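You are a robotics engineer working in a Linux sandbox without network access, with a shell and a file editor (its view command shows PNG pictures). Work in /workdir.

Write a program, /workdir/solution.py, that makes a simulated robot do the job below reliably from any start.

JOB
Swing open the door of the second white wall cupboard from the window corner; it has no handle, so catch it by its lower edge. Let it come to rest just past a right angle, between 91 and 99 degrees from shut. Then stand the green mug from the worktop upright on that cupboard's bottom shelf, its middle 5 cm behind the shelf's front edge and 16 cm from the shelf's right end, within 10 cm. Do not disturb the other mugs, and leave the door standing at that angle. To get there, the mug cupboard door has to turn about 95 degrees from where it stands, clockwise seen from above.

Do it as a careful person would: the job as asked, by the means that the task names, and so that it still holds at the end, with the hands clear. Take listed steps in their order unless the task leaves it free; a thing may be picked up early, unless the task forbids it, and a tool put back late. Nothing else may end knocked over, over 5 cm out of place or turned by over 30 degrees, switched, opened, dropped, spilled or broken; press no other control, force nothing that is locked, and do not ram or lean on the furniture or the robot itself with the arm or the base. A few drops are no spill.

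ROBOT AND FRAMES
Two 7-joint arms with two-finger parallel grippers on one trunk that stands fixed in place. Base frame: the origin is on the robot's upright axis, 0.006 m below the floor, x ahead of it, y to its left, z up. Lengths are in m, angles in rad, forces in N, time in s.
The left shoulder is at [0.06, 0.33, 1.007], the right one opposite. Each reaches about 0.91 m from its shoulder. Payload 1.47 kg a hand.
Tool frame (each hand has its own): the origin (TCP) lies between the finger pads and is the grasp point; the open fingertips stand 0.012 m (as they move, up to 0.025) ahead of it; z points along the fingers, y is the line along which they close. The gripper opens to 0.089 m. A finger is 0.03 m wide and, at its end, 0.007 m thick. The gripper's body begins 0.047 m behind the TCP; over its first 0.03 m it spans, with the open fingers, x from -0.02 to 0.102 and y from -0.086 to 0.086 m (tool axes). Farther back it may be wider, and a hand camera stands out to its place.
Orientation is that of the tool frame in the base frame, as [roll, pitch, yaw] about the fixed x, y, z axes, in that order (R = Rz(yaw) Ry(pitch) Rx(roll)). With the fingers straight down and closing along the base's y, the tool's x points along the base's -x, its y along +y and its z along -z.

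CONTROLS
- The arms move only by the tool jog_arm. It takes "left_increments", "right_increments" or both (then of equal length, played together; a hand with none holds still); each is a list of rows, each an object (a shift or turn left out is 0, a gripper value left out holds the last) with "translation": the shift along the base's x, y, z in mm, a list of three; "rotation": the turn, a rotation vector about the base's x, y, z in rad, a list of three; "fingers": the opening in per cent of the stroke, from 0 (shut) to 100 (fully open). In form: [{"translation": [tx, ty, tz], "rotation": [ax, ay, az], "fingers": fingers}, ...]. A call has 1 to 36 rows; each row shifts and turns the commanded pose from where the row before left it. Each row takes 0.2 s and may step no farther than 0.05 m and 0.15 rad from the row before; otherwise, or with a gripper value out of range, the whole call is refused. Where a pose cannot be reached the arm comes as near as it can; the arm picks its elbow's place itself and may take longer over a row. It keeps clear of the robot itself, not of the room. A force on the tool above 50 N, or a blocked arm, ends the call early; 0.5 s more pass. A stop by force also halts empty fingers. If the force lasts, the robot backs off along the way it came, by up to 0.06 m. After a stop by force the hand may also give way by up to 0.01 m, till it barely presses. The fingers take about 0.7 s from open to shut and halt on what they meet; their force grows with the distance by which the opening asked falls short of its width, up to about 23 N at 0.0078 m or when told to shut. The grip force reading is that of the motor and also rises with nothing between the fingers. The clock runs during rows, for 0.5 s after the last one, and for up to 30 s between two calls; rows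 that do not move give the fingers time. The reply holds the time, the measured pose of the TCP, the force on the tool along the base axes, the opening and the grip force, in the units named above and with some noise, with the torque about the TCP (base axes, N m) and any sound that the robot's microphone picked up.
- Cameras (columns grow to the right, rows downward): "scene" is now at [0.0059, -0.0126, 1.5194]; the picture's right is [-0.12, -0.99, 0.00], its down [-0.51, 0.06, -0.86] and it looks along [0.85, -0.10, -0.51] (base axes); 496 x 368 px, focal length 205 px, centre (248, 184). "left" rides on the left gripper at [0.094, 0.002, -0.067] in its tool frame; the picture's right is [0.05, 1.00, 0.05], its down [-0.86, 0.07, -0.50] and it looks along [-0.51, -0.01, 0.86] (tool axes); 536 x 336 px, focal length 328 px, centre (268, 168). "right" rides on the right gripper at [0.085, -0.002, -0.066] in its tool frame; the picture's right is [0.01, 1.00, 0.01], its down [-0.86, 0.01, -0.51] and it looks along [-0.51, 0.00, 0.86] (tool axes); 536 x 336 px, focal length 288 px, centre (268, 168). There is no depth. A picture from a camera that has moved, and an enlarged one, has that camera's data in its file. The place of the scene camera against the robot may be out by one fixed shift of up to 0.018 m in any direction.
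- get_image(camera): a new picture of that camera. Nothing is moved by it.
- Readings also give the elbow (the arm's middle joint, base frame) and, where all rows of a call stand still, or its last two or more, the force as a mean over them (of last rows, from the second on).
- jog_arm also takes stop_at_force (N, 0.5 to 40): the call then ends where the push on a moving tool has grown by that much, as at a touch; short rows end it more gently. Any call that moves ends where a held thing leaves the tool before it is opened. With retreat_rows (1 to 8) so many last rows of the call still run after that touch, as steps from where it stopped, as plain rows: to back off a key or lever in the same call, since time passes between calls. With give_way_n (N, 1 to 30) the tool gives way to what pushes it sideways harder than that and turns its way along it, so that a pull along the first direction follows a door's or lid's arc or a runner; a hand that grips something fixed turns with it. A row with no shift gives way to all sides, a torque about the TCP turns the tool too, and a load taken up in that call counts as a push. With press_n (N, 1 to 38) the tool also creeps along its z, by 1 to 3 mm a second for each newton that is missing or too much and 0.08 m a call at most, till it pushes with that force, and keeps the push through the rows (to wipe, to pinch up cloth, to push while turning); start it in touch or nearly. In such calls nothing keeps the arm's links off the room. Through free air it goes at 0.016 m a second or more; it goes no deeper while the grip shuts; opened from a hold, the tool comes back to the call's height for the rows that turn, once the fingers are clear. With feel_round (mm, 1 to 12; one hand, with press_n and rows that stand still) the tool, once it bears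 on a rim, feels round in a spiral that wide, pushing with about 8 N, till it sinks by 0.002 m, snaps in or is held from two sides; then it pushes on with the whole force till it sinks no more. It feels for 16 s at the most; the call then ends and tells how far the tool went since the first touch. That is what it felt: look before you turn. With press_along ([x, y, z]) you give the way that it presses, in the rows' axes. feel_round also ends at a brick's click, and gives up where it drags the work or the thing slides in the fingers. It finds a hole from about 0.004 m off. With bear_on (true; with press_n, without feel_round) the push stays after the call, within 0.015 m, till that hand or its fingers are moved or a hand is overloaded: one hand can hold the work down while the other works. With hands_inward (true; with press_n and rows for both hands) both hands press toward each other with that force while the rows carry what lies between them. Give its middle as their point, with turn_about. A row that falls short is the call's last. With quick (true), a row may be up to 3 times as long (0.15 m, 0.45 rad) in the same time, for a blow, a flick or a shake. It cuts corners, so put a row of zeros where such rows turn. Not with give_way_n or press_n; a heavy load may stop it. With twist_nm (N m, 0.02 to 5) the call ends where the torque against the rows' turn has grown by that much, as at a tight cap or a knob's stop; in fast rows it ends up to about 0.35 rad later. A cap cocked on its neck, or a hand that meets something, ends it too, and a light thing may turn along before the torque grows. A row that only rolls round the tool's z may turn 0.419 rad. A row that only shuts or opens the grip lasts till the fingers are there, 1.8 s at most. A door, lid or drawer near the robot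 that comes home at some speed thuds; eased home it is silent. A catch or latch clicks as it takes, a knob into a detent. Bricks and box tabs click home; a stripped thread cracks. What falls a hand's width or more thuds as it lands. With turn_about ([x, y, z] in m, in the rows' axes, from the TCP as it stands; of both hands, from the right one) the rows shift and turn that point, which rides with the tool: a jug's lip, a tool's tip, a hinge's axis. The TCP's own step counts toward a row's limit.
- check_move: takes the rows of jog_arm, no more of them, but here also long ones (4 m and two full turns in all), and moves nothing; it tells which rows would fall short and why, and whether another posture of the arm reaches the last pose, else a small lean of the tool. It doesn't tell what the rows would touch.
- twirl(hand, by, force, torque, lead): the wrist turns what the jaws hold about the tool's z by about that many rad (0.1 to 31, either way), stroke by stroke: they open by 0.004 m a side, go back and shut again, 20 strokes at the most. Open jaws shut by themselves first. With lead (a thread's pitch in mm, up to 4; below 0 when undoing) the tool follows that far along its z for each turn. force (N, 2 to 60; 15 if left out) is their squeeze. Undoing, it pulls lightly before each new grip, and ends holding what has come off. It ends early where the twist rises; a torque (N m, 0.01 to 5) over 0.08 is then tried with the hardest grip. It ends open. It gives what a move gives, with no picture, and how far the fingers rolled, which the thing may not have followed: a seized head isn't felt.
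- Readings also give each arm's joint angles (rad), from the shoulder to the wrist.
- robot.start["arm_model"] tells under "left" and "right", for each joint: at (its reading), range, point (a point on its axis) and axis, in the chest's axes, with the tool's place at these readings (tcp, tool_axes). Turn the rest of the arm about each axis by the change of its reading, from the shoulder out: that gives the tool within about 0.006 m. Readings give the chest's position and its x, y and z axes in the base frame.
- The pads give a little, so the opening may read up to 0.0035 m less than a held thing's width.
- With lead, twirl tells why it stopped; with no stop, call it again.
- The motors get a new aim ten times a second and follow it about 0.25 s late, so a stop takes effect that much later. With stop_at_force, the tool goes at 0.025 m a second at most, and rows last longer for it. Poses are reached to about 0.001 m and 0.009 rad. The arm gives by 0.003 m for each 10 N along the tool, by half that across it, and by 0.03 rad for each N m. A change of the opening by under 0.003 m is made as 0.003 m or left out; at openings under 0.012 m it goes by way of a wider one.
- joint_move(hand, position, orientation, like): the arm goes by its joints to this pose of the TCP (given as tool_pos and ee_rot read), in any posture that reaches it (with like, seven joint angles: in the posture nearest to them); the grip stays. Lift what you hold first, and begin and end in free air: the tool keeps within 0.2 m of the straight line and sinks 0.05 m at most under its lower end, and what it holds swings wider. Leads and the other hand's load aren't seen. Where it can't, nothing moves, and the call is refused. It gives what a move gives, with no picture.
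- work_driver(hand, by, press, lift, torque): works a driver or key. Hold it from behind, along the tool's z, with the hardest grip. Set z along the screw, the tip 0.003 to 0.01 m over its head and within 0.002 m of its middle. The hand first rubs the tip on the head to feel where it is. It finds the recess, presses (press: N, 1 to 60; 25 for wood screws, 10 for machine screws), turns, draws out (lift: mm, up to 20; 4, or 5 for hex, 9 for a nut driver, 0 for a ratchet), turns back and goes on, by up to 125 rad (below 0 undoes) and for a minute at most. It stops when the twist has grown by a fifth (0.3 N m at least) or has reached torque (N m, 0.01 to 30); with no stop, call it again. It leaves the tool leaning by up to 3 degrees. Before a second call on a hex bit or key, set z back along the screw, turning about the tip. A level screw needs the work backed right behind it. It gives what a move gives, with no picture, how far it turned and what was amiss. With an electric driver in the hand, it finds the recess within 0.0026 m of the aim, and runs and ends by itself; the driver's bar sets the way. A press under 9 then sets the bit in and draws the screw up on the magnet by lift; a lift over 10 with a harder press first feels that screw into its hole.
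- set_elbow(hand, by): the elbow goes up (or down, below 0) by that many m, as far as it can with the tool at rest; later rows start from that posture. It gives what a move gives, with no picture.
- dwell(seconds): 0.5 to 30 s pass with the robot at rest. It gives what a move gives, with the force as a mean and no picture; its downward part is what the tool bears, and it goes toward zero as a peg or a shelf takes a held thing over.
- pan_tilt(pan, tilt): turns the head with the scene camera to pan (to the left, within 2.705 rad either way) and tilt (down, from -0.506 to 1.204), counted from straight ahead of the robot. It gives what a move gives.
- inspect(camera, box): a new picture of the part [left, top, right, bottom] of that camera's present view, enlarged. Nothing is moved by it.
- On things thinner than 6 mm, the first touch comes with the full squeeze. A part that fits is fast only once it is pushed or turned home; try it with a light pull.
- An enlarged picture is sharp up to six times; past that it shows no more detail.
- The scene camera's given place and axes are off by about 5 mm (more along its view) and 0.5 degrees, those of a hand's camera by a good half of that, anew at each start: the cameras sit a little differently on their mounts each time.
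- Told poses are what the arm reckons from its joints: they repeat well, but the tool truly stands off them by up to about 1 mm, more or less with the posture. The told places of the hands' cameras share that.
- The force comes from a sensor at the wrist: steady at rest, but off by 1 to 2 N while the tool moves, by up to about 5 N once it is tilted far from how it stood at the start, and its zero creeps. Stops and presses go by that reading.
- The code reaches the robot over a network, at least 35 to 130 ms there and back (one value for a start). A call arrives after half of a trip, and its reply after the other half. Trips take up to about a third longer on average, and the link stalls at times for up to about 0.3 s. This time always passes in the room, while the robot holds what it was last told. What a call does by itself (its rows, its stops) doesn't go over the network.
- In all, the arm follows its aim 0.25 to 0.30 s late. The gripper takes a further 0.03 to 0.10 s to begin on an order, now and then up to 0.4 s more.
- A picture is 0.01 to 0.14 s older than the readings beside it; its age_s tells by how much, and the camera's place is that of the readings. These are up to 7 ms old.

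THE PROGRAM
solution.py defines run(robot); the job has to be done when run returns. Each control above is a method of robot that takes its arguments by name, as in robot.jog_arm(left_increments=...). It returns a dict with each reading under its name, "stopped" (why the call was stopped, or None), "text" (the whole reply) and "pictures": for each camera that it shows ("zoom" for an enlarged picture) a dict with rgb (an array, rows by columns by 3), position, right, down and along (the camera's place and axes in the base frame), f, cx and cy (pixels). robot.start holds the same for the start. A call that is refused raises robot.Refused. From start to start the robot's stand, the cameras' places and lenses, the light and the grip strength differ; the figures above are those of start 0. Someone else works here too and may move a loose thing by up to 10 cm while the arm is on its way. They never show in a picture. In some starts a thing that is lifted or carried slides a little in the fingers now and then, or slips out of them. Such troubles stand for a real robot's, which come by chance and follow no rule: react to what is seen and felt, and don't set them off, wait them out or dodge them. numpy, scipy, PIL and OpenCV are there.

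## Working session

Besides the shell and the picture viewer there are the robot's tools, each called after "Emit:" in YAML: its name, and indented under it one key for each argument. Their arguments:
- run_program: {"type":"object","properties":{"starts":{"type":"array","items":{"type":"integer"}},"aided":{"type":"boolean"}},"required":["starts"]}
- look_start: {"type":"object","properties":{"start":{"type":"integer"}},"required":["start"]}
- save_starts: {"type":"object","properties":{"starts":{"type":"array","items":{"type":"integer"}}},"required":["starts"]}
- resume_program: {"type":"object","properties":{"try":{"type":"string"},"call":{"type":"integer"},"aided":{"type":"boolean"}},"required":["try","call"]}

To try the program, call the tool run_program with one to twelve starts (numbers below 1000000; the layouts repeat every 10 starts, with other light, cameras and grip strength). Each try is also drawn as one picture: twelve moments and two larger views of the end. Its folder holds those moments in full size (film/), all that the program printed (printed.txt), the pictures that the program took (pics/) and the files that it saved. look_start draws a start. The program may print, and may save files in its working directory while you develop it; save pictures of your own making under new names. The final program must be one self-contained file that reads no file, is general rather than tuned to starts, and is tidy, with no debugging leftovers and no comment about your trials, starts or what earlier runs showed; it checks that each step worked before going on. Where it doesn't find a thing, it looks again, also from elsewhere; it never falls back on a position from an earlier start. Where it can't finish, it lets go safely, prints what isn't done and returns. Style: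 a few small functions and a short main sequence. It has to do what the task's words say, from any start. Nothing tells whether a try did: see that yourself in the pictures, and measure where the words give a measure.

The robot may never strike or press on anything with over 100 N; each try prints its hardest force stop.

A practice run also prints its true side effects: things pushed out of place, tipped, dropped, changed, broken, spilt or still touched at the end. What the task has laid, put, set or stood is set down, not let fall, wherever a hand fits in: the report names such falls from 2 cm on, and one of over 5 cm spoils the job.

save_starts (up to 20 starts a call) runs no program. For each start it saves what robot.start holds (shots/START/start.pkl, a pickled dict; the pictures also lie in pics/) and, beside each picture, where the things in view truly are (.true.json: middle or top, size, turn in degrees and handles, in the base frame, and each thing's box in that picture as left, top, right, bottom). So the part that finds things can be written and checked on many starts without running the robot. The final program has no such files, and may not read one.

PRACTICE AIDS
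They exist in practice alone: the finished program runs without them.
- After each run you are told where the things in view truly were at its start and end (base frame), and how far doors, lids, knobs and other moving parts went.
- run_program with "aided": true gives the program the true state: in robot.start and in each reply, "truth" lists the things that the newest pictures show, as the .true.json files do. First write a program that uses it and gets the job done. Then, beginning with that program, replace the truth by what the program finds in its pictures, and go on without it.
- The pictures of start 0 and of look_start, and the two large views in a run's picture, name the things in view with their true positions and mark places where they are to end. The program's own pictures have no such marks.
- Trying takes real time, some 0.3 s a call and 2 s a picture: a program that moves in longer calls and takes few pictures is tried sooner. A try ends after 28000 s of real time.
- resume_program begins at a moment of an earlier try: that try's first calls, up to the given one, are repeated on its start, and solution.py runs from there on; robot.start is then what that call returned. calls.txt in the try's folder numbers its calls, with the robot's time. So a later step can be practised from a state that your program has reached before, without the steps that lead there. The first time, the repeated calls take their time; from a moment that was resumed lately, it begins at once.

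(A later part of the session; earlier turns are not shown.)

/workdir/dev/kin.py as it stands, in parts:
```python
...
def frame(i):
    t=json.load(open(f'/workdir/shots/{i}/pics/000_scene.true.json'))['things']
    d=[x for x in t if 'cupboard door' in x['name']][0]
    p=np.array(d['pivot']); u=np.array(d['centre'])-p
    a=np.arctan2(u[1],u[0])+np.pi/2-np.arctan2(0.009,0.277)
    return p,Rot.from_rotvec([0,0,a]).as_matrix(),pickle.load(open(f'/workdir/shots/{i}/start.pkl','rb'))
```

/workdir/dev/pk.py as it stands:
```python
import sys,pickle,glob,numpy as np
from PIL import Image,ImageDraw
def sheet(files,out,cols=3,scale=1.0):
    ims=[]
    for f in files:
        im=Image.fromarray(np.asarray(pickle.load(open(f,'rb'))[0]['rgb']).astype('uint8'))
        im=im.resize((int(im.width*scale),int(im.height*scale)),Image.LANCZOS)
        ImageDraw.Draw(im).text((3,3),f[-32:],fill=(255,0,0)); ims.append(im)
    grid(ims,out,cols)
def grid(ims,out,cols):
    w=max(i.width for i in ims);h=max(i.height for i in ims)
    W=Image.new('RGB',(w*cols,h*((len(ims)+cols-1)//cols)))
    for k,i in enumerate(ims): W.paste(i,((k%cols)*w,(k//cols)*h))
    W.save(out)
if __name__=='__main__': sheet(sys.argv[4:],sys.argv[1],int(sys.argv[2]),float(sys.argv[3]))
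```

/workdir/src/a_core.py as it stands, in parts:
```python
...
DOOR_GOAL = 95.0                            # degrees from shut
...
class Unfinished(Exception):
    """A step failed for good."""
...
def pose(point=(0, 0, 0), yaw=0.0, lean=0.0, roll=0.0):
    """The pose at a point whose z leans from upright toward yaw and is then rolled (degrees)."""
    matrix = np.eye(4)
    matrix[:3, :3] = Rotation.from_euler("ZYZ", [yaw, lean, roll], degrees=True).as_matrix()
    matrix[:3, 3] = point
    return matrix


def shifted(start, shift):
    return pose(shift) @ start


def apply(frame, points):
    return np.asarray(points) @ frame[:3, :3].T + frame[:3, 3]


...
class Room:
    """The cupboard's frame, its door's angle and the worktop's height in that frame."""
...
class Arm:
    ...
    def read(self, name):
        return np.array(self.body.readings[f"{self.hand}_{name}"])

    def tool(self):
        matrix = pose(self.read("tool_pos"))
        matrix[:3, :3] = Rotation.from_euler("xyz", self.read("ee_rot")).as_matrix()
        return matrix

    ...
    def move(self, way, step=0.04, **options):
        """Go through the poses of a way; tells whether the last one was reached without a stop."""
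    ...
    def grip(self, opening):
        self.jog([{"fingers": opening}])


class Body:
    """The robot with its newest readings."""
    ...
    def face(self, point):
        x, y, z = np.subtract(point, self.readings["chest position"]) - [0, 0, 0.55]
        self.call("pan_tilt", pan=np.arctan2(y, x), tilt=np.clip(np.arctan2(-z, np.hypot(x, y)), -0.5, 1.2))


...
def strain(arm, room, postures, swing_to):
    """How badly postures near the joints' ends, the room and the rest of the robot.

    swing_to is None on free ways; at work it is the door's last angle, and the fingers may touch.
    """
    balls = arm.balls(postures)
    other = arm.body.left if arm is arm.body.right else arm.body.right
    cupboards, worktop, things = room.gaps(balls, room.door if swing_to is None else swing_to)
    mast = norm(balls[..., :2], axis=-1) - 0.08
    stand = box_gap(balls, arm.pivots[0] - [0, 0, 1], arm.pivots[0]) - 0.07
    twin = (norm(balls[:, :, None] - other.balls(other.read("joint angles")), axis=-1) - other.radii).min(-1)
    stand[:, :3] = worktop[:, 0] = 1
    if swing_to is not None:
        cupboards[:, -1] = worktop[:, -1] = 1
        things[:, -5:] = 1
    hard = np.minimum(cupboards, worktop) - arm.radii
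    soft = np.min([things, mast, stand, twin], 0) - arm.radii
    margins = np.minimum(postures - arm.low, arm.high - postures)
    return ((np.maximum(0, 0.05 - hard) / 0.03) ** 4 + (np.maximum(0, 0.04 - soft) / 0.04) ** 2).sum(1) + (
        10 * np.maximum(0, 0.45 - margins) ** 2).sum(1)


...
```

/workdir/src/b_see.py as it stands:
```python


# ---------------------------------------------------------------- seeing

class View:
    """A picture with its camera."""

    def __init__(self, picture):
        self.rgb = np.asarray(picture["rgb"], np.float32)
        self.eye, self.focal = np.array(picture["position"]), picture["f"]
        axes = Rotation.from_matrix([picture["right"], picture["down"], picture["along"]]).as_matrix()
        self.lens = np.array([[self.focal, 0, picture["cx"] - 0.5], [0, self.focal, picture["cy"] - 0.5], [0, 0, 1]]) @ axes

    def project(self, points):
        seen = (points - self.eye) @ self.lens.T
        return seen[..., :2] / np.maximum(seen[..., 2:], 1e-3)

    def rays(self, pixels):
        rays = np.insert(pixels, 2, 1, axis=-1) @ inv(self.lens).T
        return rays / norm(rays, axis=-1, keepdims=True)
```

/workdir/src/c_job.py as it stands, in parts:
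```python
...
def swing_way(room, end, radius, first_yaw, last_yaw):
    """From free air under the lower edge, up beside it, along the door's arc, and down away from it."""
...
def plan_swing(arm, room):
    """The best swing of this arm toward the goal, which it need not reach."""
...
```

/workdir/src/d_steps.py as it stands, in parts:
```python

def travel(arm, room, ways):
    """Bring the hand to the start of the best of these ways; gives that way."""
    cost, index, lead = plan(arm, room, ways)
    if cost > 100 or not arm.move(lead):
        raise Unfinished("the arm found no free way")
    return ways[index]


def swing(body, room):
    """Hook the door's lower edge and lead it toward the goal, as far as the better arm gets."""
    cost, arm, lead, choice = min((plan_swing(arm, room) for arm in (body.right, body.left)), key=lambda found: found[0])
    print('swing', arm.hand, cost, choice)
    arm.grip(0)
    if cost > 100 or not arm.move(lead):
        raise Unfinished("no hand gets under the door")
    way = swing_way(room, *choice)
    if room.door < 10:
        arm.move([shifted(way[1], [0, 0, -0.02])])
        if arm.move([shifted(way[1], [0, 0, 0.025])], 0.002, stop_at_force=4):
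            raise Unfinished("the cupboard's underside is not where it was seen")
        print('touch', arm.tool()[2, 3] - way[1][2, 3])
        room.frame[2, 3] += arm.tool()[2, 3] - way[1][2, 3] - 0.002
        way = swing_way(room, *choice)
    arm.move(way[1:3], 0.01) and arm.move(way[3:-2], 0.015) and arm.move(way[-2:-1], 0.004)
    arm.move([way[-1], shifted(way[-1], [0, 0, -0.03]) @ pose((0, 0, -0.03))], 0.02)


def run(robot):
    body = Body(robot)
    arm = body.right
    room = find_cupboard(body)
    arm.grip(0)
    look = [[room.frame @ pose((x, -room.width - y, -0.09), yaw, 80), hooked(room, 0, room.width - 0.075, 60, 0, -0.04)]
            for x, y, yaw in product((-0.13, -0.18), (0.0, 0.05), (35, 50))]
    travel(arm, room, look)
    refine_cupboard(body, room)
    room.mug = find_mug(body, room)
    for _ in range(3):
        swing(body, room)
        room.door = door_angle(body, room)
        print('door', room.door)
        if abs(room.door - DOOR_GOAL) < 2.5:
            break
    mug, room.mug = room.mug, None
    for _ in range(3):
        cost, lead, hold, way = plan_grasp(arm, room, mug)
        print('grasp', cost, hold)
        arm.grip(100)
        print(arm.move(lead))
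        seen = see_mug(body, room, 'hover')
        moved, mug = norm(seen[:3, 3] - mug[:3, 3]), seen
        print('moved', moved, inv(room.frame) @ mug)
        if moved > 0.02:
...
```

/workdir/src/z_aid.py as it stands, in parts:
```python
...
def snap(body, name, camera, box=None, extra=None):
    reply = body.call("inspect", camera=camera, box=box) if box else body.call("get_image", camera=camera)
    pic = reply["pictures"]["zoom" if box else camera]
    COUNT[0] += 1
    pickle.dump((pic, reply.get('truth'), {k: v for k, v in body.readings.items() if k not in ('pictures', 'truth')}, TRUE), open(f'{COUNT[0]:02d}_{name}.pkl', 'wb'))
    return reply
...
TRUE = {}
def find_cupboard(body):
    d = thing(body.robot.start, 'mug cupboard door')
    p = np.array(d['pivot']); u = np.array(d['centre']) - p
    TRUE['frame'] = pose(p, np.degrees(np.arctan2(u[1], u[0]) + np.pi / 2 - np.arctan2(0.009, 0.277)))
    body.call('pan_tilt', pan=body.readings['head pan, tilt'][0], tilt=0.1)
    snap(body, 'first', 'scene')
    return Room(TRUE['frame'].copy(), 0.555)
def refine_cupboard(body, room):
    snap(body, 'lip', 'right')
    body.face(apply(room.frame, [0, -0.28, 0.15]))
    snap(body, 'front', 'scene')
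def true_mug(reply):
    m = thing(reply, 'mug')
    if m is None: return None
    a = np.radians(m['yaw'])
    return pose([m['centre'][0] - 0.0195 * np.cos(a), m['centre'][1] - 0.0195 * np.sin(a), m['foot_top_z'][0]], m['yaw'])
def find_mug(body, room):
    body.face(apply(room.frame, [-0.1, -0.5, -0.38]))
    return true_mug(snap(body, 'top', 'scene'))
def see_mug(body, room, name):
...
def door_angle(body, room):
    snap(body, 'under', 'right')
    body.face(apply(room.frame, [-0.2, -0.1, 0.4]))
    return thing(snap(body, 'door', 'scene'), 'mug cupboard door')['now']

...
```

```bash
cd /workdir; sed -i 's/things\[:, -5:\] = 1/things[:, -6:] = 1/' src/a_core.py; python - <<'E'
s=open('src/d_steps.py').read()
a=s.index('def travel('); b=s.index('    mug, room.mug = room.mug, None')
s=s[:a]+'''def swing(body, room):
    """Hook the door's lower edge and lead it toward the goal, as far as the better arm gets."""
    cost, arm, lead, choice = min((plan_swing(arm, room) for arm in (body.right, body.left)), key=lambda found: found[0])
    print('swing', arm.hand, cost, choice)
    arm.grip(0)
    if cost > 100 or not arm.move(lead):
        raise Unfinished("no hand gets under the door")
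    way = swing_way(room, *choice)
    if room.door == 0:
        refine_cupboard(body, room)
        way = swing_way(room, *choice)
        arm.move([*way[1:3], shifted(way[3], [0, 0, -0.02])], 0.02)
        if arm.move([shifted(way[3], [0, 0, 0.025])], 0.002, stop_at_force=4):
            raise Unfinished("the cupboard's underside is not where it was seen")
        print('touch', arm.tool()[2, 3] - way[3][2, 3])
        room.frame[2, 3] += arm.tool()[2, 3] - way[3][2, 3] - 0.002
        way = swing_way(room, *choice)
    else:
        arm.move(way[1:3], 0.02)
    arm.move(way[3:5], 0.01) and arm.move(way[5:-3], 0.015) and arm.move(way[-3:-2], 0.004)
    arm.move(way[-2:], 0.02)


def run(robot):
    body = Body(robot)
    arm = body.right
    room = find_cupboard(body)
    for _ in range(3):
        swing(body, room)
        room.door = door_angle(body, room)
        print('door', room.door)
        if abs(room.door - DOOR_GOAL) < 2.5:
            break
    mug = find_mug(body, room)
'''+s[b:].replace('    mug, room.mug = room.mug, None\n','')
open('src/d_steps.py','w').write(s)
s=open('src/z_aid.py').read()
s=s.replace("Room(TRUE['frame'].copy(), 0.555)","Room(TRUE['frame'].copy())")
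s=s.replace("""    return true_mug(snap(body, 'top', 'scene'))""","""    snap(body, 'top', 'scene'); snap(body, 'topzoom', 'scene', [186, 138, 310, 230])
    return true_mug(body.robot.start)""")
s=s.replace("""    body.face(apply(room.frame, [0, -0.28, 0.15]))
    snap(body, 'front', 'scene')
""","").replace("    snap(body, 'under', 'right')\n","")
open('src/z_aid.py','w').write(s)
E
cat src/a_core.py src/b_see.py src/c_job.py src/d_steps.py src/z_aid.py > solution.py; python -c "import solution"
```

```text
(no output)
```

Emit:
run_program:
  starts: [10,11,13,15,16,17,19,20,23,25,29,32]
  aided: true

```text
start 10: the program ran to its end; ended at 98 s after 50 calls; force stops 0; side effects: mug tipped; mug was dropped, not set down; mug was let fall 5 cm into its place; picture: runs/014_start10/film.png
truly, at the start (base frame, m): mug cupboard door middle [0.828, -0.242, 1.796], turned to 0.0 degrees (shut 0.0, open 100.0); mug middle [0.565, -0.387, 0.962], turned -40.0 degrees
truly, at the end (base frame, m): mug cupboard door middle [0.792, 0.16, 1.796], turned to 93.6 degrees (shut 0.0, open 100.0); mug middle [0.908, -0.259, 1.405], turned -129.0 degrees; mug middle [0.892, -0.457, 1.405], turned -131.0 degrees; teacup middle [0.779, -0.429, 1.686], turned -101.0 degrees; teacup middle [0.864, -0.319, 1.686], turned -89.0 degrees; kettle lid middle [0.816, -0.232, 1.131], turned to -0.0 degrees (shut 0.0, open 82.0); mug middle [0.995, -0.334, 1.405], turned -128.0 degrees; mug middle [1.007, -0.139, 1.405], turned -130.0 degrees; teacup middle [0.91, -0.483, 1.686], turned -131.0 degrees; teacup middle [0.99, -0.32, 1.686], turned -159.0 degrees; mug middle [1.096, -0.213, 1.405], turned -128.0 degrees; teacup middle [0.984, -0.144,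 1.686], turned -162.0 degrees; kettle middle [0.833, -0.255, 1.03], turned -52.0 degrees
truly, parts that move: mug cupboard door turns from 0 (shut) to 100 (open) degrees: 0 at the start, 0 to 93.6 on the way, 93.6 at the end; kettle lid turns from 0 (shut) to 82 (open) degrees: -0 at the start, -0 to -0 on the way, -0 at the end; kettle switch turns from 0 (shut) to 14 (open) degrees: 0 at the start, 0 to 0 on the way, 0 at the end

start 11: the program ran to its end; ended at 88 s after 49 calls; force stops 0; side effects: none; picture: runs/014_start11/film.png
truly, at the start (base frame, m): mug cupboard door middle [0.386, -0.839, 1.784], turned to 0.0 degrees (shut 0.0, open 100.0); mug middle [0.105, -0.73, 0.95], turned -90.0 degrees
truly, at the end (base frame, m): mug cupboard door middle [0.679, -0.554, 1.784], turned to 95.2 degrees (shut 0.0, open 100.0); mug middle [0.298, -0.916, 1.393], turned -35.0 degrees; mug middle [0.424, -0.912, 1.393], turned -179.0 degrees; teacup middle [0.228, -0.936, 1.674], turned -148.0 degrees; teacup middle [0.369, -0.912, 1.674], turned 137.0 degrees; mug middle [0.262, -1.027, 1.393], turned 179.0 degrees; mug middle [0.422, -1.027, 1.393], turned -178.0 degrees; mug middle [0.58, -0.911, 1.393], turned -180.0 degrees; kettle lid middle [0.386, -0.824, 1.119], turned to -0.0 degrees (shut 0.0, open 82.0); teacup middle [0.219, -1.073, 1.674], turned 142.0 degrees; teacup middle [0.556, -0.927, 1.674], turned 158.0 degrees; teacup middle [0.454, -1.065, 1.674], turned -131.0 degrees; mug middle [0.58, -1.026, 1.393], turned -178.0 degrees
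truly, parts that move: mug cupboard door turns from 0 (shut) to 100 (open) degrees: 0 at the start, 0 to 95.2 on the way, 95.2 at the end; kettle lid turns from 0 (shut) to 82 (open) degrees: -0 at the start, -0 to -0 on the way, -0 at the end; kettle switch turns from 0 (shut) to 14 (open) degrees: 0 at the start, 0 to 0 on the way, 0 at the end

start 13: the program ran to its end; ended at 97 s after 50 calls; force stops 0; side effects: none; picture: runs/014_start13/film.png
truly, at the start (base frame, m): mug cupboard door middle [0.812, -0.327, 1.794], turned to 0.0 degrees (shut 0.0, open 100.0); mug middle [0.534, -0.444, 0.96], turned -46.0 degrees
truly, at the end (base frame, m): mug cupboard door middle [0.821, 0.08, 1.794], turned to 94.6 degrees (shut 0.0, open 100.0); mug middle [0.853, -0.548, 1.403], turned -137.0 degrees; mug middle [0.889, -0.353, 1.403], turned -135.0 degrees; teacup middle [0.726, -0.489, 1.684], turned -155.0 degrees; mug middle [0.968, -0.436, 1.403], turned -134.0 degrees; teacup middle [0.882, -0.38, 1.684], turned -126.0 degrees; kettle lid middle [0.801, -0.316, 1.129], turned to -0.0 degrees (shut 0.0, open 82.0); teacup middle [0.914, -0.528, 1.684], turned -99.0 degrees; mug middle [1.0, -0.244, 1.403], turned -136.0 degrees
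truly, parts that move: mug cupboard door turns from 0 (shut) to 100 (open) degrees: 0 at the start, 0 to 94.6 on the way, 94.6 at the end; kettle lid turns from 0 (shut) to 82 (open) degrees: -0 at the start, -0 to -0 on the way, -0 at the end; kettle switch turns from 0 (shut) to 14 (open) degrees: 0 at the start, 0 to 0 on the way, 0 at the end

start 15: the program ran to its end; ended at 94 s after 50 calls; force stops 0; side effects: none; picture: runs/014_start15/film.png
truly, at the start (base frame, m): mug cupboard door middle [0.43, -0.728, 1.781], turned to 0.0 degrees (shut 0.0, open 100.0); mug middle [0.141, -0.643, 0.947], turned -85.0 degrees; kettle lid middle [0.428, -0.713, 1.116], turned to -0.0 degrees (shut 0.0, open 82.0)
truly, at the end (base frame, m): mug cupboard door middle [0.698, -0.419, 1.781], turned to 95.2 degrees (shut 0.0, open 100.0); mug middle [0.351, -0.807, 1.39], turned -16.0 degrees; teacup middle [0.272, -0.817, 1.671], turned -149.0 degrees; mug middle [0.474, -0.797, 1.39], turned -174.0 degrees; mug middle [0.322, -0.925, 1.39], turned -176.0 degrees; teacup middle [0.449, -0.8, 1.671], turned 163.0 degrees; mug middle [0.482, -0.912, 1.39], turned -173.0 degrees; teacup middle [0.379, -0.944, 1.671], turned -148.0 degrees; kettle lid middle [0.428, -0.713, 1.116], turned to -0.0 degrees (shut 0.0, open 82.0); mug middle [0.629, -0.783, 1.39], turned -175.0 degrees; teacup middle [0.603, -0.786, 1.671], turned -157.0 degrees; teacup middle [0.516, -0.965, 1.671], turned -137.0 degrees; mug middle [0.639, -0.898, 1.39], turned -173.0 degrees
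truly, parts that move: mug cupboard door turns from 0 (shut) to 100 (open) degrees: 0 at the start, 0 to 95.2 on the way, 95.2 at the end; kettle lid turns from 0 (shut) to 82 (open) degrees: -0 at the start, -0 to -0 on the way, -0 at the end; kettle switch turns from 0 (shut) to 14 (open) degrees: 0 at the start, 0 to 0 on the way, 0 at the end; dishwasher program dial turns from 0 (shut) to 240 (open) degrees: 0 at the start, 0 to 0 on the way, 0 at the end

start 16: the program ran to its end; ended at 96 s after 50 calls; force stops 0; side effects: none; picture: runs/014_start16/film.png
truly, at the start (base frame, m): mug cupboard door middle [0.767, -0.417, 1.786], turned to 0.0 degrees (shut 0.0, open 100.0); mug middle [0.481, -0.509, 0.952], turned -51.0 degrees
truly, at the end (base frame, m): mug cupboard door middle [0.814, -0.01, 1.786], turned to 95.1 degrees (shut 0.0, open 100.0); mug middle [0.746, -0.535, 1.395], turned -10.0 degrees; teacup middle [0.685, -0.564, 1.676], turned -172.0 degrees; mug middle [0.842, -0.449, 1.395], turned -140.0 degrees; mug middle [0.789, -0.64, 1.395], turned -142.0 degrees; teacup middle [0.832, -0.491, 1.676], turned -115.0 degrees; mug middle [0.914, -0.539, 1.395], turned -139.0 degrees; teacup middle [0.807, -0.677, 1.676], turned -103.0 degrees; teacup middle [0.91, -0.572, 1.676], turned -119.0 degrees; mug middle [0.963, -0.35, 1.395], turned -141.0 degrees; kettle lid middle [0.757, -0.405, 1.121], turned to -0.0 degrees (shut 0.0, open 82.0); teacup middle [0.94, -0.361, 1.676], turned -135.0 degrees; teacup middle [0.996, -0.447, 1.676], turned 170.0 degrees; mug middle [1.036, -0.439, 1.395], turned -139.0 degrees
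truly, parts that move: mug cupboard door turns from 0 (shut) to 100 (open) degrees: 0 at the start, 0 to 95.1 on the way, 95.1 at the end; kettle lid turns from 0 (shut) to 82 (open) degrees: -0 at the start, -0 to -0 on the way, -0 at the end; kettle switch turns from 0 (shut) to 14 (open) degrees: 0 at the start, 0 to 0 on the way, 0 at the end

start 17: the program ran to its end; ended at 105 s after 56 calls; force stops 0; side effects: none; picture: runs/014_start17/film.png
truly, at the start (base frame, m): mug cupboard door middle [0.39, -0.798, 1.793], turned to 0.0 degrees (shut 0.0, open 100.0); mug middle [0.102, -0.712, 0.96], turned -85.0 degrees
truly, at the end (base frame, m): mug cupboard door middle [0.658, -0.49, 1.793], turned to 94.9 degrees (shut 0.0, open 100.0); mug middle [0.311, -0.875, 1.403], turned -12.0 degrees; teacup middle [0.232, -0.905, 1.684], turned -136.0 degrees; mug middle [0.281, -0.995, 1.403], turned -176.0 degrees; mug middle [0.434, -0.867, 1.403], turned -174.0 degrees; teacup middle [0.406, -0.887, 1.684], turned -138.0 degrees; teacup middle [0.306, -0.995, 1.684], turned -135.0 degrees; mug middle [0.441, -0.982, 1.403], turned -174.0 degrees; kettle lid middle [0.389, -0.783, 1.129], turned to -0.0 degrees (shut 0.0, open 82.0); mug middle [0.589, -0.854, 1.403], turned -175.0 degrees; teacup middle [0.45, -1.029, 1.684], turned 173.0 degrees; teacup middle [0.557, -0.871, 1.684], turned 172.0 degrees
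truly, parts that move: mug cupboard door turns from 0 (shut) to 100 (open) degrees: 0 at the start, 0 to 94.9 on the way, 94.9 at the end; kettle lid turns from 0 (shut) to 82 (open) degrees: -0 at the start, -0 to -0 on the way, -0 at the end; kettle switch turns from 0 (shut) to 14 (open) degrees: 0 at the start, 0 to 0 on the way, 0 at the end; dishwasher program dial turns from 0 (shut) to 240 (open) degrees: 0 at the start, 0 to 0 on the way, 0 at the end; dishwasher power button slides from 0 (shut) to 2 (open) mm: -0 at the start, -0 to -0 on the way, -0 at the end

start 19: the program ran to its end; ended at 91 s after 50 calls; force stops 0; side effects: none; picture: runs/014_start19/film.png
truly, at the start (base frame, m): mug cupboard door middle [0.347, -0.799, 1.796], turned to 0.0 degrees (shut 0.0, open 100.0); mug middle [0.065, -0.694, 0.962], turned -89.0 degrees
truly, at the end (base frame, m): mug cupboard door middle [0.634, -0.508, 1.796], turned to 95.0 degrees (shut 0.0, open 100.0); mug middle [0.264, -0.874, 1.405], turned -19.0 degrees; mug middle [0.386, -0.87, 1.405], turned -178.0 degrees; teacup middle [0.185, -0.897, 1.686], turned 159.0 degrees; mug middle [0.226, -0.988, 1.405], turned -180.0 degrees; teacup middle [0.346, -0.884, 1.686], turned -133.0 degrees; mug middle [0.386, -0.986, 1.405], turned -177.0 degrees; teacup middle [0.203, -1.035, 1.686], turned 140.0 degrees; kettle lid middle [0.346, -0.783, 1.131], turned to -0.0 degrees (shut 0.0, open 82.0); mug middle [0.542, -0.867, 1.405], turned -179.0 degrees; teacup middle [0.374, -1.016, 1.686], turned -178.0 degrees; teacup middle [0.518, -0.864, 1.686], turned 170.0 degrees; mug middle [0.544, -0.982, 1.405], turned -177.0 degrees
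truly, parts that move: mug cupboard door turns from 0 (shut) to 100 (open) degrees: 0 at the start, 0 to 95 on the way, 95 at the end; kettle lid turns from 0 (shut) to 82 (open) degrees: -0 at the start, -0 to -0 on the way, -0 at the end; kettle switch turns from 0 (shut) to 14 (open) degrees: 0 at the start, 0 to 0 on the way, 0 at the end; dishwasher program dial turns from 0 (shut) to 240 (open) degrees: 0 at the start, 0 to 0 on the way, 0 at the end

start 20: the program ran to its end; ended at 107 s after 57 calls; force stops 0; side effects: none; picture: runs/014_start20/film.png
truly, at the start (base frame, m): mug cupboard door middle [0.828, -0.242, 1.796], turned to 0.0 degrees (shut 0.0, open 100.0); mug middle [0.565, -0.387, 0.962], turned -40.0 degrees
truly, at the end (base frame, m): mug cupboard door middle [0.792, 0.16, 1.796], turned to 93.5 degrees (shut 0.0, open 100.0); mug middle [0.83, -0.368, 1.405], turned -12.0 degrees; mug middle [0.892, -0.457, 1.405], turned -131.0 degrees; mug middle [0.908, -0.259, 1.405], turned -129.0 degrees; teacup middle [0.779, -0.429, 1.686], turned -101.0 degrees; teacup middle [0.864, -0.319, 1.686], turned -89.0 degrees; mug middle [0.995, -0.334, 1.405], turned -128.0 degrees; kettle lid middle [0.816, -0.232, 1.131], turned to -0.0 degrees (shut 0.0, open 82.0); teacup middle [0.91, -0.483, 1.686], turned -131.0 degrees; mug middle [1.007, -0.139, 1.405], turned -130.0 degrees; teacup middle [0.99, -0.32, 1.686], turned -159.0 degrees
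truly, parts that move: mug cupboard door turns from 0 (shut) to 100 (open) degrees: 0 at the start, 0 to 93.5 on the way, 93.5 at the end; kettle lid turns from 0 (shut) to 82 (open) degrees: -0 at the start, -0 to -0 on the way, -0 at the end; kettle switch turns from 0 (shut) to 14 (open) degrees: 0 at the start, 0 to 0 on the way, 0 at the end

start 23: the program ran to its end; ended at 106 s after 57 calls; force stops 0; side effects: none; picture: runs/014_start23/film.png
truly, at the start (base frame, m): mug cupboard door middle [0.812, -0.327, 1.794], turned to 0.0 degrees (shut 0.0, open 100.0); mug middle [0.534, -0.444, 0.96], turned -46.0 degrees
truly, at the end (base frame, m): mug cupboard door middle [0.824, 0.082, 1.794], turned to 95.3 degrees (shut 0.0, open 100.0); mug middle [0.802, -0.446, 1.403], turned 3.0 degrees; teacup middle [0.726, -0.489, 1.684], turned -155.0 degrees; mug middle [0.853, -0.548, 1.403], turned -137.0 degrees; mug middle [0.889, -0.353, 1.403], turned -135.0 degrees; teacup middle [0.882, -0.38, 1.684], turned -126.0 degrees; mug middle [0.968, -0.436, 1.403], turned -134.0 degrees; teacup middle [0.914, -0.528, 1.684], turned -99.0 degrees; kettle lid middle [0.801, -0.316, 1.129], turned to -0.0 degrees (shut 0.0, open 82.0); mug middle [1.0, -0.244, 1.403], turned -136.0 degrees; teacup middle [0.989, -0.251, 1.684], turned -150.0 degrees
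truly, parts that move: mug cupboard door turns from 0 (shut) to 100 (open) degrees: 0 at the start, 0 to 95.3 on the way, 95.3 at the end; kettle lid turns from 0 (shut) to 82 (open) degrees: -0 at the start, -0 to -0 on the way, -0 at the end; kettle switch turns from 0 (shut) to 14 (open) degrees: 0 at the start, 0 to 0 on the way, 0 at the end

start 25: the program ran to its end; ended at 95 s after 50 calls; force stops 0; side effects: none; picture: runs/014_start25/film.png
truly, at the start (base frame, m): mug cupboard door middle [0.43, -0.728, 1.781], turned to 0.0 degrees (shut 0.0, open 100.0); mug middle [0.141, -0.643, 0.947], turned -85.0 degrees; kettle lid middle [0.428, -0.713, 1.116], turned to -0.0 degrees (shut 0.0, open 82.0)
truly, at the end (base frame, m): mug cupboard door middle [0.698, -0.419, 1.781], turned to 95.3 degrees (shut 0.0, open 100.0); mug middle [0.138, -0.639, 0.947], turned -87.0 degrees; mug middle [0.474, -0.797, 1.39], turned -174.0 degrees; teacup middle [0.272, -0.817, 1.671], turned -149.0 degrees; mug middle [0.322, -0.925, 1.39], turned -176.0 degrees; teacup middle [0.449, -0.8, 1.671], turned 163.0 degrees; mug middle [0.482, -0.912, 1.39], turned -173.0 degrees; kettle lid middle [0.428, -0.713, 1.116], turned to -0.0 degrees (shut 0.0, open 82.0); teacup middle [0.379, -0.944, 1.671], turned -148.0 degrees; mug middle [0.629, -0.783, 1.39], turned -175.0 degrees; teacup middle [0.603, -0.786, 1.671], turned -157.0 degrees; teacup middle [0.516, -0.965, 1.671], turned -137.0 degrees; mug middle [0.639, -0.898, 1.39], turned -173.0 degrees
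truly, parts that move: mug cupboard door turns from 0 (shut) to 100 (open) degrees: 0 at the start, 0 to 95.3 on the way, 95.3 at the end; kettle lid turns from 0 (shut) to 82 (open) degrees: -0 at the start, -0 to -0 on the way, -0 at the end; kettle switch turns from 0 (shut) to 14 (open) degrees: 0 at the start, 0 to 0 on the way, 0 at the end; dishwasher program dial turns from 0 (shut) to 240 (open) degrees: 0 at the start, 0 to 0 on the way, 0 at the end

start 29: the program ran to its end; ended at 92 s after 50 calls; force stops 0; side effects: none; picture: runs/014_start29/film.png
truly, at the start (base frame, m): mug cupboard door middle [0.347, -0.799, 1.796], turned to 0.0 degrees (shut 0.0, open 100.0); mug middle [0.065, -0.694, 0.962], turned -89.0 degrees
truly, at the end (base frame, m): mug cupboard door middle [0.635, -0.508, 1.796], turned to 95.1 degrees (shut 0.0, open 100.0); mug middle [0.264, -0.874, 1.405], turned -20.0 degrees; mug middle [0.386, -0.87, 1.405], turned -178.0 degrees; teacup middle [0.185, -0.897, 1.686], turned 159.0 degrees; mug middle [0.226, -0.988, 1.405], turned -180.0 degrees; teacup middle [0.346, -0.884, 1.686], turned -133.0 degrees; mug middle [0.386, -0.986, 1.405], turned -177.0 degrees; teacup middle [0.203, -1.035, 1.686], turned 140.0 degrees; kettle lid middle [0.346, -0.783, 1.131], turned to -0.0 degrees (shut 0.0, open 82.0); mug middle [0.542, -0.867, 1.405], turned -179.0 degrees; teacup middle [0.374, -1.016, 1.686], turned -178.0 degrees; teacup middle [0.518, -0.864, 1.686], turned 170.0 degrees; mug middle [0.544, -0.982, 1.405], turned -177.0 degrees
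truly, parts that move: mug cupboard door turns from 0 (shut) to 100 (open) degrees: 0 at the start, 0 to 95.1 on the way, 95.1 at the end; kettle lid turns from 0 (shut) to 82 (open) degrees: -0 at the start, -0 to -0 on the way, -0 at the end; kettle switch turns from 0 (shut) to 14 (open) degrees: 0 at the start, 0 to 0 on the way, 0 at the end; dishwasher program dial turns from 0 (shut) to 240 (open) degrees: 0 at the start, 0 to 0 on the way, 0 at the end

start 32: the program ran to its end; ended at 91 s after 50 calls; force stops 0; side effects: none; picture: runs/014_start32/film.png
truly, at the start (base frame, m): mug cupboard door middle [0.423, -0.829, 1.797], turned to 0.0 degrees (shut 0.0, open 100.0); mug middle [0.138, -0.734, 0.964], turned -87.0 degrees
truly, at the end (base frame, m): mug cupboard door middle [0.7, -0.529, 1.797], turned to 94.9 degrees (shut 0.0, open 100.0); mug middle [0.339, -0.91, 1.407], turned -32.0 degrees; mug middle [0.465, -0.899, 1.407], turned -176.0 degrees; teacup middle [0.311, -0.91, 1.688], turned -178.0 degrees; mug middle [0.309, -1.022, 1.407], turned -178.0 degrees; teacup middle [0.448, -0.887, 1.688], turned 169.0 degrees; mug middle [0.469, -1.014, 1.407], turned -175.0 degrees; teacup middle [0.278, -1.018, 1.688], turned 179.0 degrees; teacup middle [0.411, -1.019, 1.688], turned 128.0 degrees; mug middle [0.62, -0.89, 1.407], turned -177.0 degrees; kettle lid middle [0.422, -0.814, 1.133], turned to -0.0 degrees (shut 0.0, open 82.0); teacup middle [0.596, -0.899, 1.688], turned -164.0 degrees; mug middle [0.627, -1.006, 1.407], turned -175.0 degrees; teacup middle [0.59, -1.046, 1.688], turned -141.0 degrees
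truly, parts that move: mug cupboard door turns from 0 (shut) to 100 (open) degrees: 0 at the start, 0 to 94.9 on the way, 94.9 at the end; kettle lid turns from 0 (shut) to 82 (open) degrees: -0 at the start, -0 to -0 on the way, -0 at the end; kettle switch turns from 0 (shut) to 14 (open) degrees: 0 at the start, 0 to 0 on the way, 0 at the end
```

```bash
cd /workdir; for i in 10 13 25; do echo == $i; grep -v '^ \[' runs/014_start$i/log.txt | tail -n +5 | cut -c1-150; done; python dev/pk.py /tmp/m.png 4 0.7 runs/014_start10/{10,11,12,13}*.pkl runs/014_start13/{10,11,12,13}*.pkl runs/014_start25/{10,11,12,13}*.pkl; grep -h moved runs/014*/log.txt | grep -v 'moved 0.0 ' | cut -c1-60
```

```text
== 10
True
hover ([0.565, -0.387, 0.962], -40.0, 0, [0.916, 1.008]) [-0.067 -0.013  0.125]
moved 0.0 [[ 1.     0.     0.    -0.119]
True
near ([0.565, -0.387, 0.962], -40.0, 0, [0.916, 1.008]) [-0.018 -0.012  0.086]
True
round ([0.565, -0.387, 0.962], -40.0, 0, [0.916, 1.008]) [-0.018 -0.013  0.021]
width 0.0792 27.7
shut ([0.565, -0.387, 0.962], -40.0, 0, [0.916, 1.009]) [-0.018 -0.013  0.021]
0 True None 0.0792 [ 1.2 -2.6 -4.4] [ 0.483  0.271 -0.044  2.028 -1.314  1.703  2.332]
carry0 ([0.565, -0.388, 1.013], -40.0, 1, [0.966, 1.06]) [-0.017 -0.012  0.021]
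1 False stopped in row 4 (right hand): the held thing left the tool; the commanded pose is now the measured one 0.0 [ 0.9 -3.1 -1.3] [ 0.492  0.159 -0
2 True None 0.0 [ 1.2 -2.8 -1.6] [ 0.496  0.079 -0.037  1.887 -1.375  1.792  1.998]
carry2 ([0.576, -0.451, 0.946], 9.0, 89, [0.883, 1.01]) [-0.227 -0.012  0.105]
3 True None 0.0 [ 1.1 -2.7 -1.2] [ 0.504 -0.01  -0.017  1.866 -1.452  1.667  1.862]
4 True None 0.0 [ 0.2 -1.9 -0.8] [ 0.501 -0.094 -0.019  1.826 -1.494  1.482  1.728]
5 True None 0.0 [ 0.8 -1.3  0.3] [ 0.496 -0.138 -0.038  1.749 -1.501  1.272  1.59 ]
6 True None 0.0 [-0.1 -0.7 -0.3] [ 0.489 -0.129 -0.075  1.62  -1.435  1.058  1.429]
7 True None 0.0 [-0.1 -1.2  0.3] [ 0.478 -0.084 -0.131  1.449 -1.262  0.827  1.203]
carry7 ([0.908, -0.259, 1.405], -129.0, 0, [1.359, 1.451]) [-0.028 -0.107  0.245]
8 True None 0.0 [-0.4 -0.7 -0.2] [ 0.4    0.072 -0.206  1.295 -1.162  0.691  1.134]
9 True None 0.0 [ 0.3 -0.8 -0.6] [ 0.276  0.284 -0.227  1.044 -0.951  0.611  0.972]
10 True None 0.0 [-0.1 -0.8  0.2] [ 0.105  0.663 -0.148  0.483 -0.681  0.688  0.698]
carry10 ([0.892, -0.457, 1.405], -131.0, 0, [1.359, 1.451]) [-0.038  0.052  0.12 ]
True [-0.4 -0.8 -0.1]
down ([0.892, -0.457, 1.405], -131.0, 0, [1.359, 1.451]) [0.011 0.051 0.116]
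after ([0.908, -0.259, 1.405], -129.0, 0, [1.359, 1.451]) [ 0.005 -0.134  0.197]
== 13
True
hover ([0.534, -0.444, 0.96], -46.0, 0, [0.914, 1.006]) [-0.063 -0.007  0.137]
moved 0.0 [[ 1.     0.003  0.    -0.12 ]
True
near ([0.534, -0.444, 0.96], -46.0, 0, [0.914, 1.006]) [-0.014 -0.007  0.091]
True
round ([0.534, -0.444, 0.96], -46.0, 0, [0.914, 1.006]) [-0.014 -0.007  0.026]
width 0.0785 26.5
shut ([0.534, -0.444, 0.96], -46.0, 0, [0.914, 1.006]) [-0.014 -0.007  0.027]
0 False stopped in row 3 (right hand): the held thing left the tool; the commanded pose is now the measured one 0.0029 [-0.2  0.8 -0.7] [-0.899 -0.272
carry0 ([0.531, -0.432, 0.96], -42.0, 0, [0.914, 1.006]) [-0.067 -0.008  0.025]
1 True None 0.0 [-0.1  0.7  0. ] [-0.782 -0.433  0.906  2.361 -1.218  1.     2.   ]
2 True None 0.0 [-0.5  0.4  0.2] [-0.717 -0.497  0.789  2.251 -1.119  1.009  1.778]
carry2 ([0.853, -0.548, 1.403], -137.0, 0, [1.357, 1.449]) [ 0.274 -0.256  0.19 ]
3 True None 0.0 [ 0.1  0.7 -0.3] [-0.646 -0.525  0.665  2.187 -1.11   0.86   1.618]
4 True None 0.0 [-0.3  0.6 -0.1] [-0.565 -0.515  0.545  2.101 -1.061  0.719  1.431]
5 True None 0.0 [0.2 0.5 0. ] [-0.473 -0.459  0.435  1.974 -0.953  0.618  1.203]
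6 True None 0.0 [-0.1  0.1 -0.1] [-0.36  -0.375  0.335  1.819 -0.799  0.562  0.946]
7 True None 0.0 [-0.3  0.6  0.2] [-0.227 -0.272  0.23   1.634 -0.59   0.531  0.656]
carry7 ([0.889, -0.353, 1.403], -135.0, 0, [1.357, 1.449]) [ 0.013 -0.072  0.274]
8 True None 0.0 [-0.2  0.1 -0.3] [-0.239 -0.082  0.197  1.463 -0.557  0.49   0.579]
9 True None 0.0 [-0.3  0.  -0.1] [-0.244  0.147  0.188  1.199 -0.534  0.515  0.506]
10 True None 0.0 [-0.3  0.1  0.1] [-0.229  0.471  0.201  0.744 -0.476  0.634  0.365]
carry10 ([0.853, -0.548, 1.403], -137.0, 0, [1.357, 1.449]) [-0.024  0.075  0.109]
True [-0.4  0.1 -0.2]
down ([0.853, -0.548, 1.403], -137.0, 0, [1.357, 1.449]) [0.024 0.075 0.098]
after ([0.853, -0.548, 1.403], -137.0, 0, [1.357, 1.449]) [0.026 0.075 0.247]
== 25
True
hover ([0.141, -0.643, 0.947], -85.0, 0, [0.901, 0.993]) [-0.06  -0.015  0.14 ]
moved 0.0 [[ 1.    -0.004  0.    -0.119]
True
near ([0.141, -0.643, 0.947], -85.0, 0, [0.901, 0.993]) [-0.014 -0.017  0.086]
True
round ([0.141, -0.643, 0.947], -85.0, 0, [0.901, 0.993]) [-0.013 -0.016  0.021]
width 0.0775 24.7
shut ([0.139, -0.642, 0.947], -86.0, 0, [0.901, 0.993]) [-0.013 -0.014  0.023]
0 False stopped in row 3 (right hand): the held thing left the tool; the commanded pose is now the measured one 0.0 [-0.2 -0.2  0. ] [-0.583 -0.489  0
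carry0 ([0.138, -0.639, 0.947], -87.0, 0, [0.901, 0.993]) [-0.06  -0.011  0.04 ]
1 True None 0.0 [-0.3 -0.5 -0.2] [-0.583 -0.592  0.091  2.557 -1.026  1.712  2.072]
2 True None 0.0 [-0.4 -0.2 -0.2] [-0.593 -0.625  0.105  2.391 -1.049  1.81   1.897]
carry2 ([0.138, -0.639, 0.947], -87.0, 0, [0.901, 0.993]) [-0.2   -0.011  0.097]
3 True None 0.0 [-0.2 -0.1 -0.1] [-0.515 -0.717  0.11   2.335 -1.1    1.737  1.688]
4 True None 0.0 [-0.6 -0.2 -0.1] [-0.436 -0.782  0.08   2.251 -1.131  1.623  1.482]
5 True None 0.0 [-0.3 -0.1 -0.4] [-0.349 -0.813  0.03   2.149 -1.136  1.492  1.285]
6 True None 0.0 [-0.2  0.   0.3] [-0.227 -0.801 -0.051  2.    -1.101  1.386  1.072]
7 True None 0.0 [-0.3 -0.2  0.2] [-0.115 -0.754 -0.127  1.831 -1.03   1.278  0.869]
carry7 ([0.138, -0.639, 0.947], -87.0, 0, [0.901, 0.993]) [-0.465  0.157  0.163]
8 True None 0.0 [-0.2  0.1  0. ] [-0.068 -0.667 -0.297  1.768 -1.054  1.155  0.827]
9 True None 0.0 [-0.5  0.1 -0.3] [-0.023 -0.546 -0.482  1.665 -1.014  1.018  0.749]
10 True None 0.0 [-0.1  0.2  0.1] [ 0.044 -0.387 -0.702  1.531 -0.909  0.88   0.661]
carry10 ([0.138, -0.639, 0.947], -87.0, 0, [0.901, 0.993]) [-0.537  0.128 -0.015]
True [-0.5  0.1 -0.1]
down ([0.138, -0.639, 0.947], -87.0, 0, [0.901, 0.993]) [-0.491  0.127 -0.035]
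after ([0.138, -0.639, 0.947], -87.0, 0, [0.901, 0.993]) [-0.49   0.129  0.116]
moved late 0.05826990263601913
moved 0.012041594578792301 [[ 0.998  0.062  0.    -0.081]
moved late 0.057639412556863334
moved 0.018533424163326814 [[ 0.999  0.053  0.    -0.107]
moved 0.018439088914585792 [[ 1.     0.003  0.    -0.11 ]
moved late 0.07611217143817525
```

View /tmp/m.png

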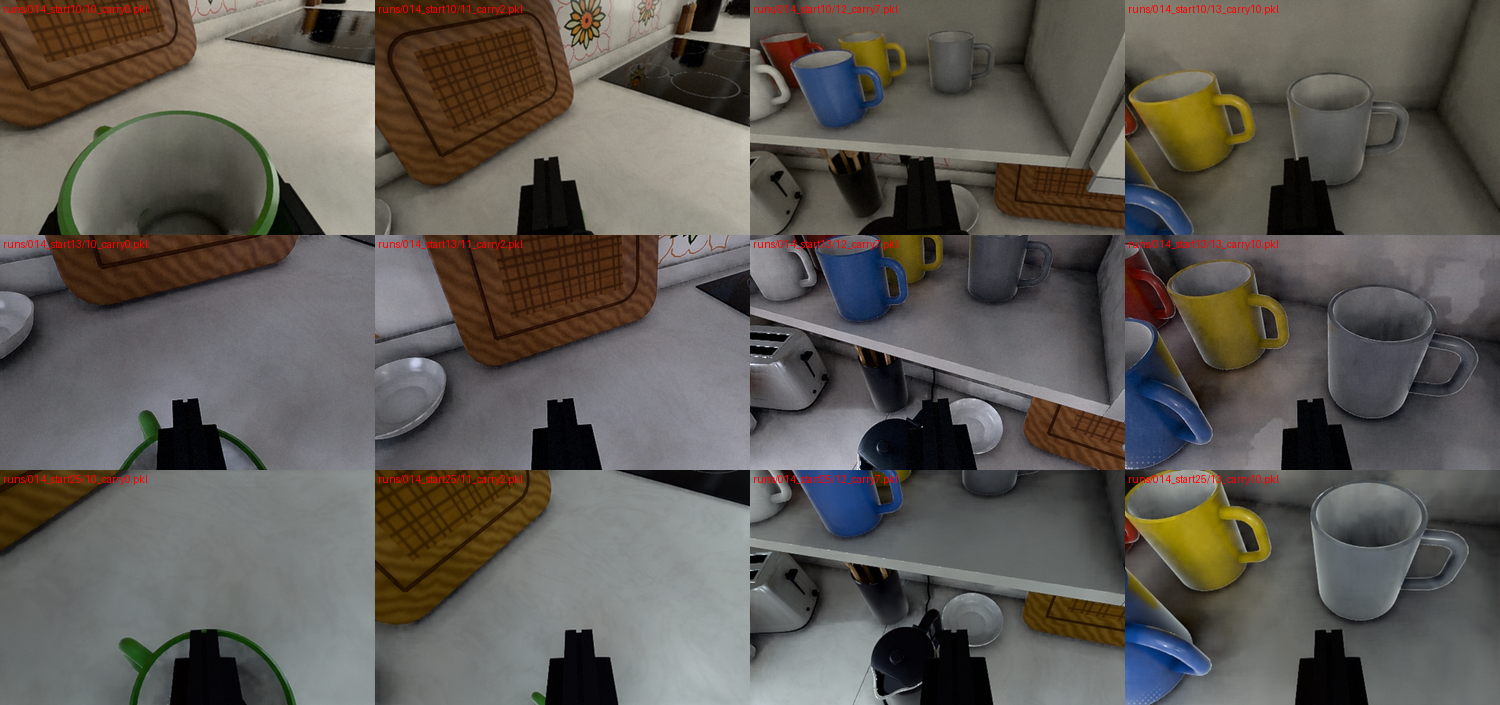

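```bash
cd /workdir; cat > dev/data.py <<'E'
import sys,glob,pickle,time,re,warnings
warnings.simplefilter('ignore')
exec(open('/workdir/src/a_core.py').read()); exec(open('/workdir/src/b_see.py').read())
from PIL import Image,ImageDraw
from pk import grid
np.set_printoptions(precision=3,suppress=True,linewidth=170)
def load(f):
    pic,truth,rd,T=pickle.load(open(f,'rb'))
    return View(pic),truth,rd,T.get('frame')
def files(name,runs='*'):
    return sorted(glob.glob(f'/workdir/runs/{runs}/[0-9][0-9]_{name}.pkl'))
def green_truth(truth):
    m=next((x for x in truth if x['name']=='mug'),None)
    if m is None: return None
    a=np.radians(m['yaw'])
    return pose([m['centre'][0]-0.0195*np.cos(a),m['centre'][1]-0.0195*np.sin(a),m['centre'][2]-0.046],m['yaw'])
def img(v): return Image.fromarray(v.rgb.astype('uint8'))
E
cat > /tmp/t.py <<'E'
import sys; sys.path.insert(0,'/workdir/dev')
from data import *
ims=[]
for f in files('hover','014*')[:15:2]+files('topzoom')[:12:2]+files('after')[:2]:
    v,t,rd,T=load(f)
    r,g,b=np.moveaxis(cv2.GaussianBlur(v.rgb,(0,0),0.7),-1,0)
    m=(g-np.maximum(r,b))/(g+25)
    ims+= [img(v).resize((268,168)),Image.fromarray(np.clip(m*600,0,255).astype('uint8')).resize((268,168))]
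    print(f[-30:],np.percentile(m,[50,90,99.5]))
grid(ims,'/tmp/m.png',6)
E
python /tmp/t.py
```

```text
/runs/014_start10/06_hover.pkl [-0.026 -0.     0.245]
/runs/014_start13/06_hover.pkl [-0.048 -0.025  0.294]
/runs/014_start16/06_hover.pkl [-0.059 -0.043  0.234]
/runs/014_start17/08_hover.pkl [-0.122 -0.068  0.211]
/runs/014_start20/06_hover.pkl [-0.024  0.013  0.29 ]
/runs/014_start23/06_hover.pkl [-0.074 -0.052  0.215]
/runs/014_start25/06_hover.pkl [0.004 0.016 0.4  ]
/runs/014_start32/06_hover.pkl [-0.076 -0.058  0.251]
uns/014_start10/05_topzoom.pkl [0.026 0.046 0.058]
uns/014_start13/05_topzoom.pkl [0.012 0.022 0.03 ]
uns/014_start16/05_topzoom.pkl [-0.024  0.     0.013]
uns/014_start19/05_topzoom.pkl [-0.041 -0.026  0.263]
uns/014_start23/05_topzoom.pkl [0.038 0.05  0.056]
uns/014_start29/05_topzoom.pkl [-0.024  0.012  0.28 ]
r/runs/012_start0/16_after.pkl [-0.138 -0.101  0.28 ]
r/runs/012_start1/16_after.pkl [-0.065 -0.018  0.303]
```

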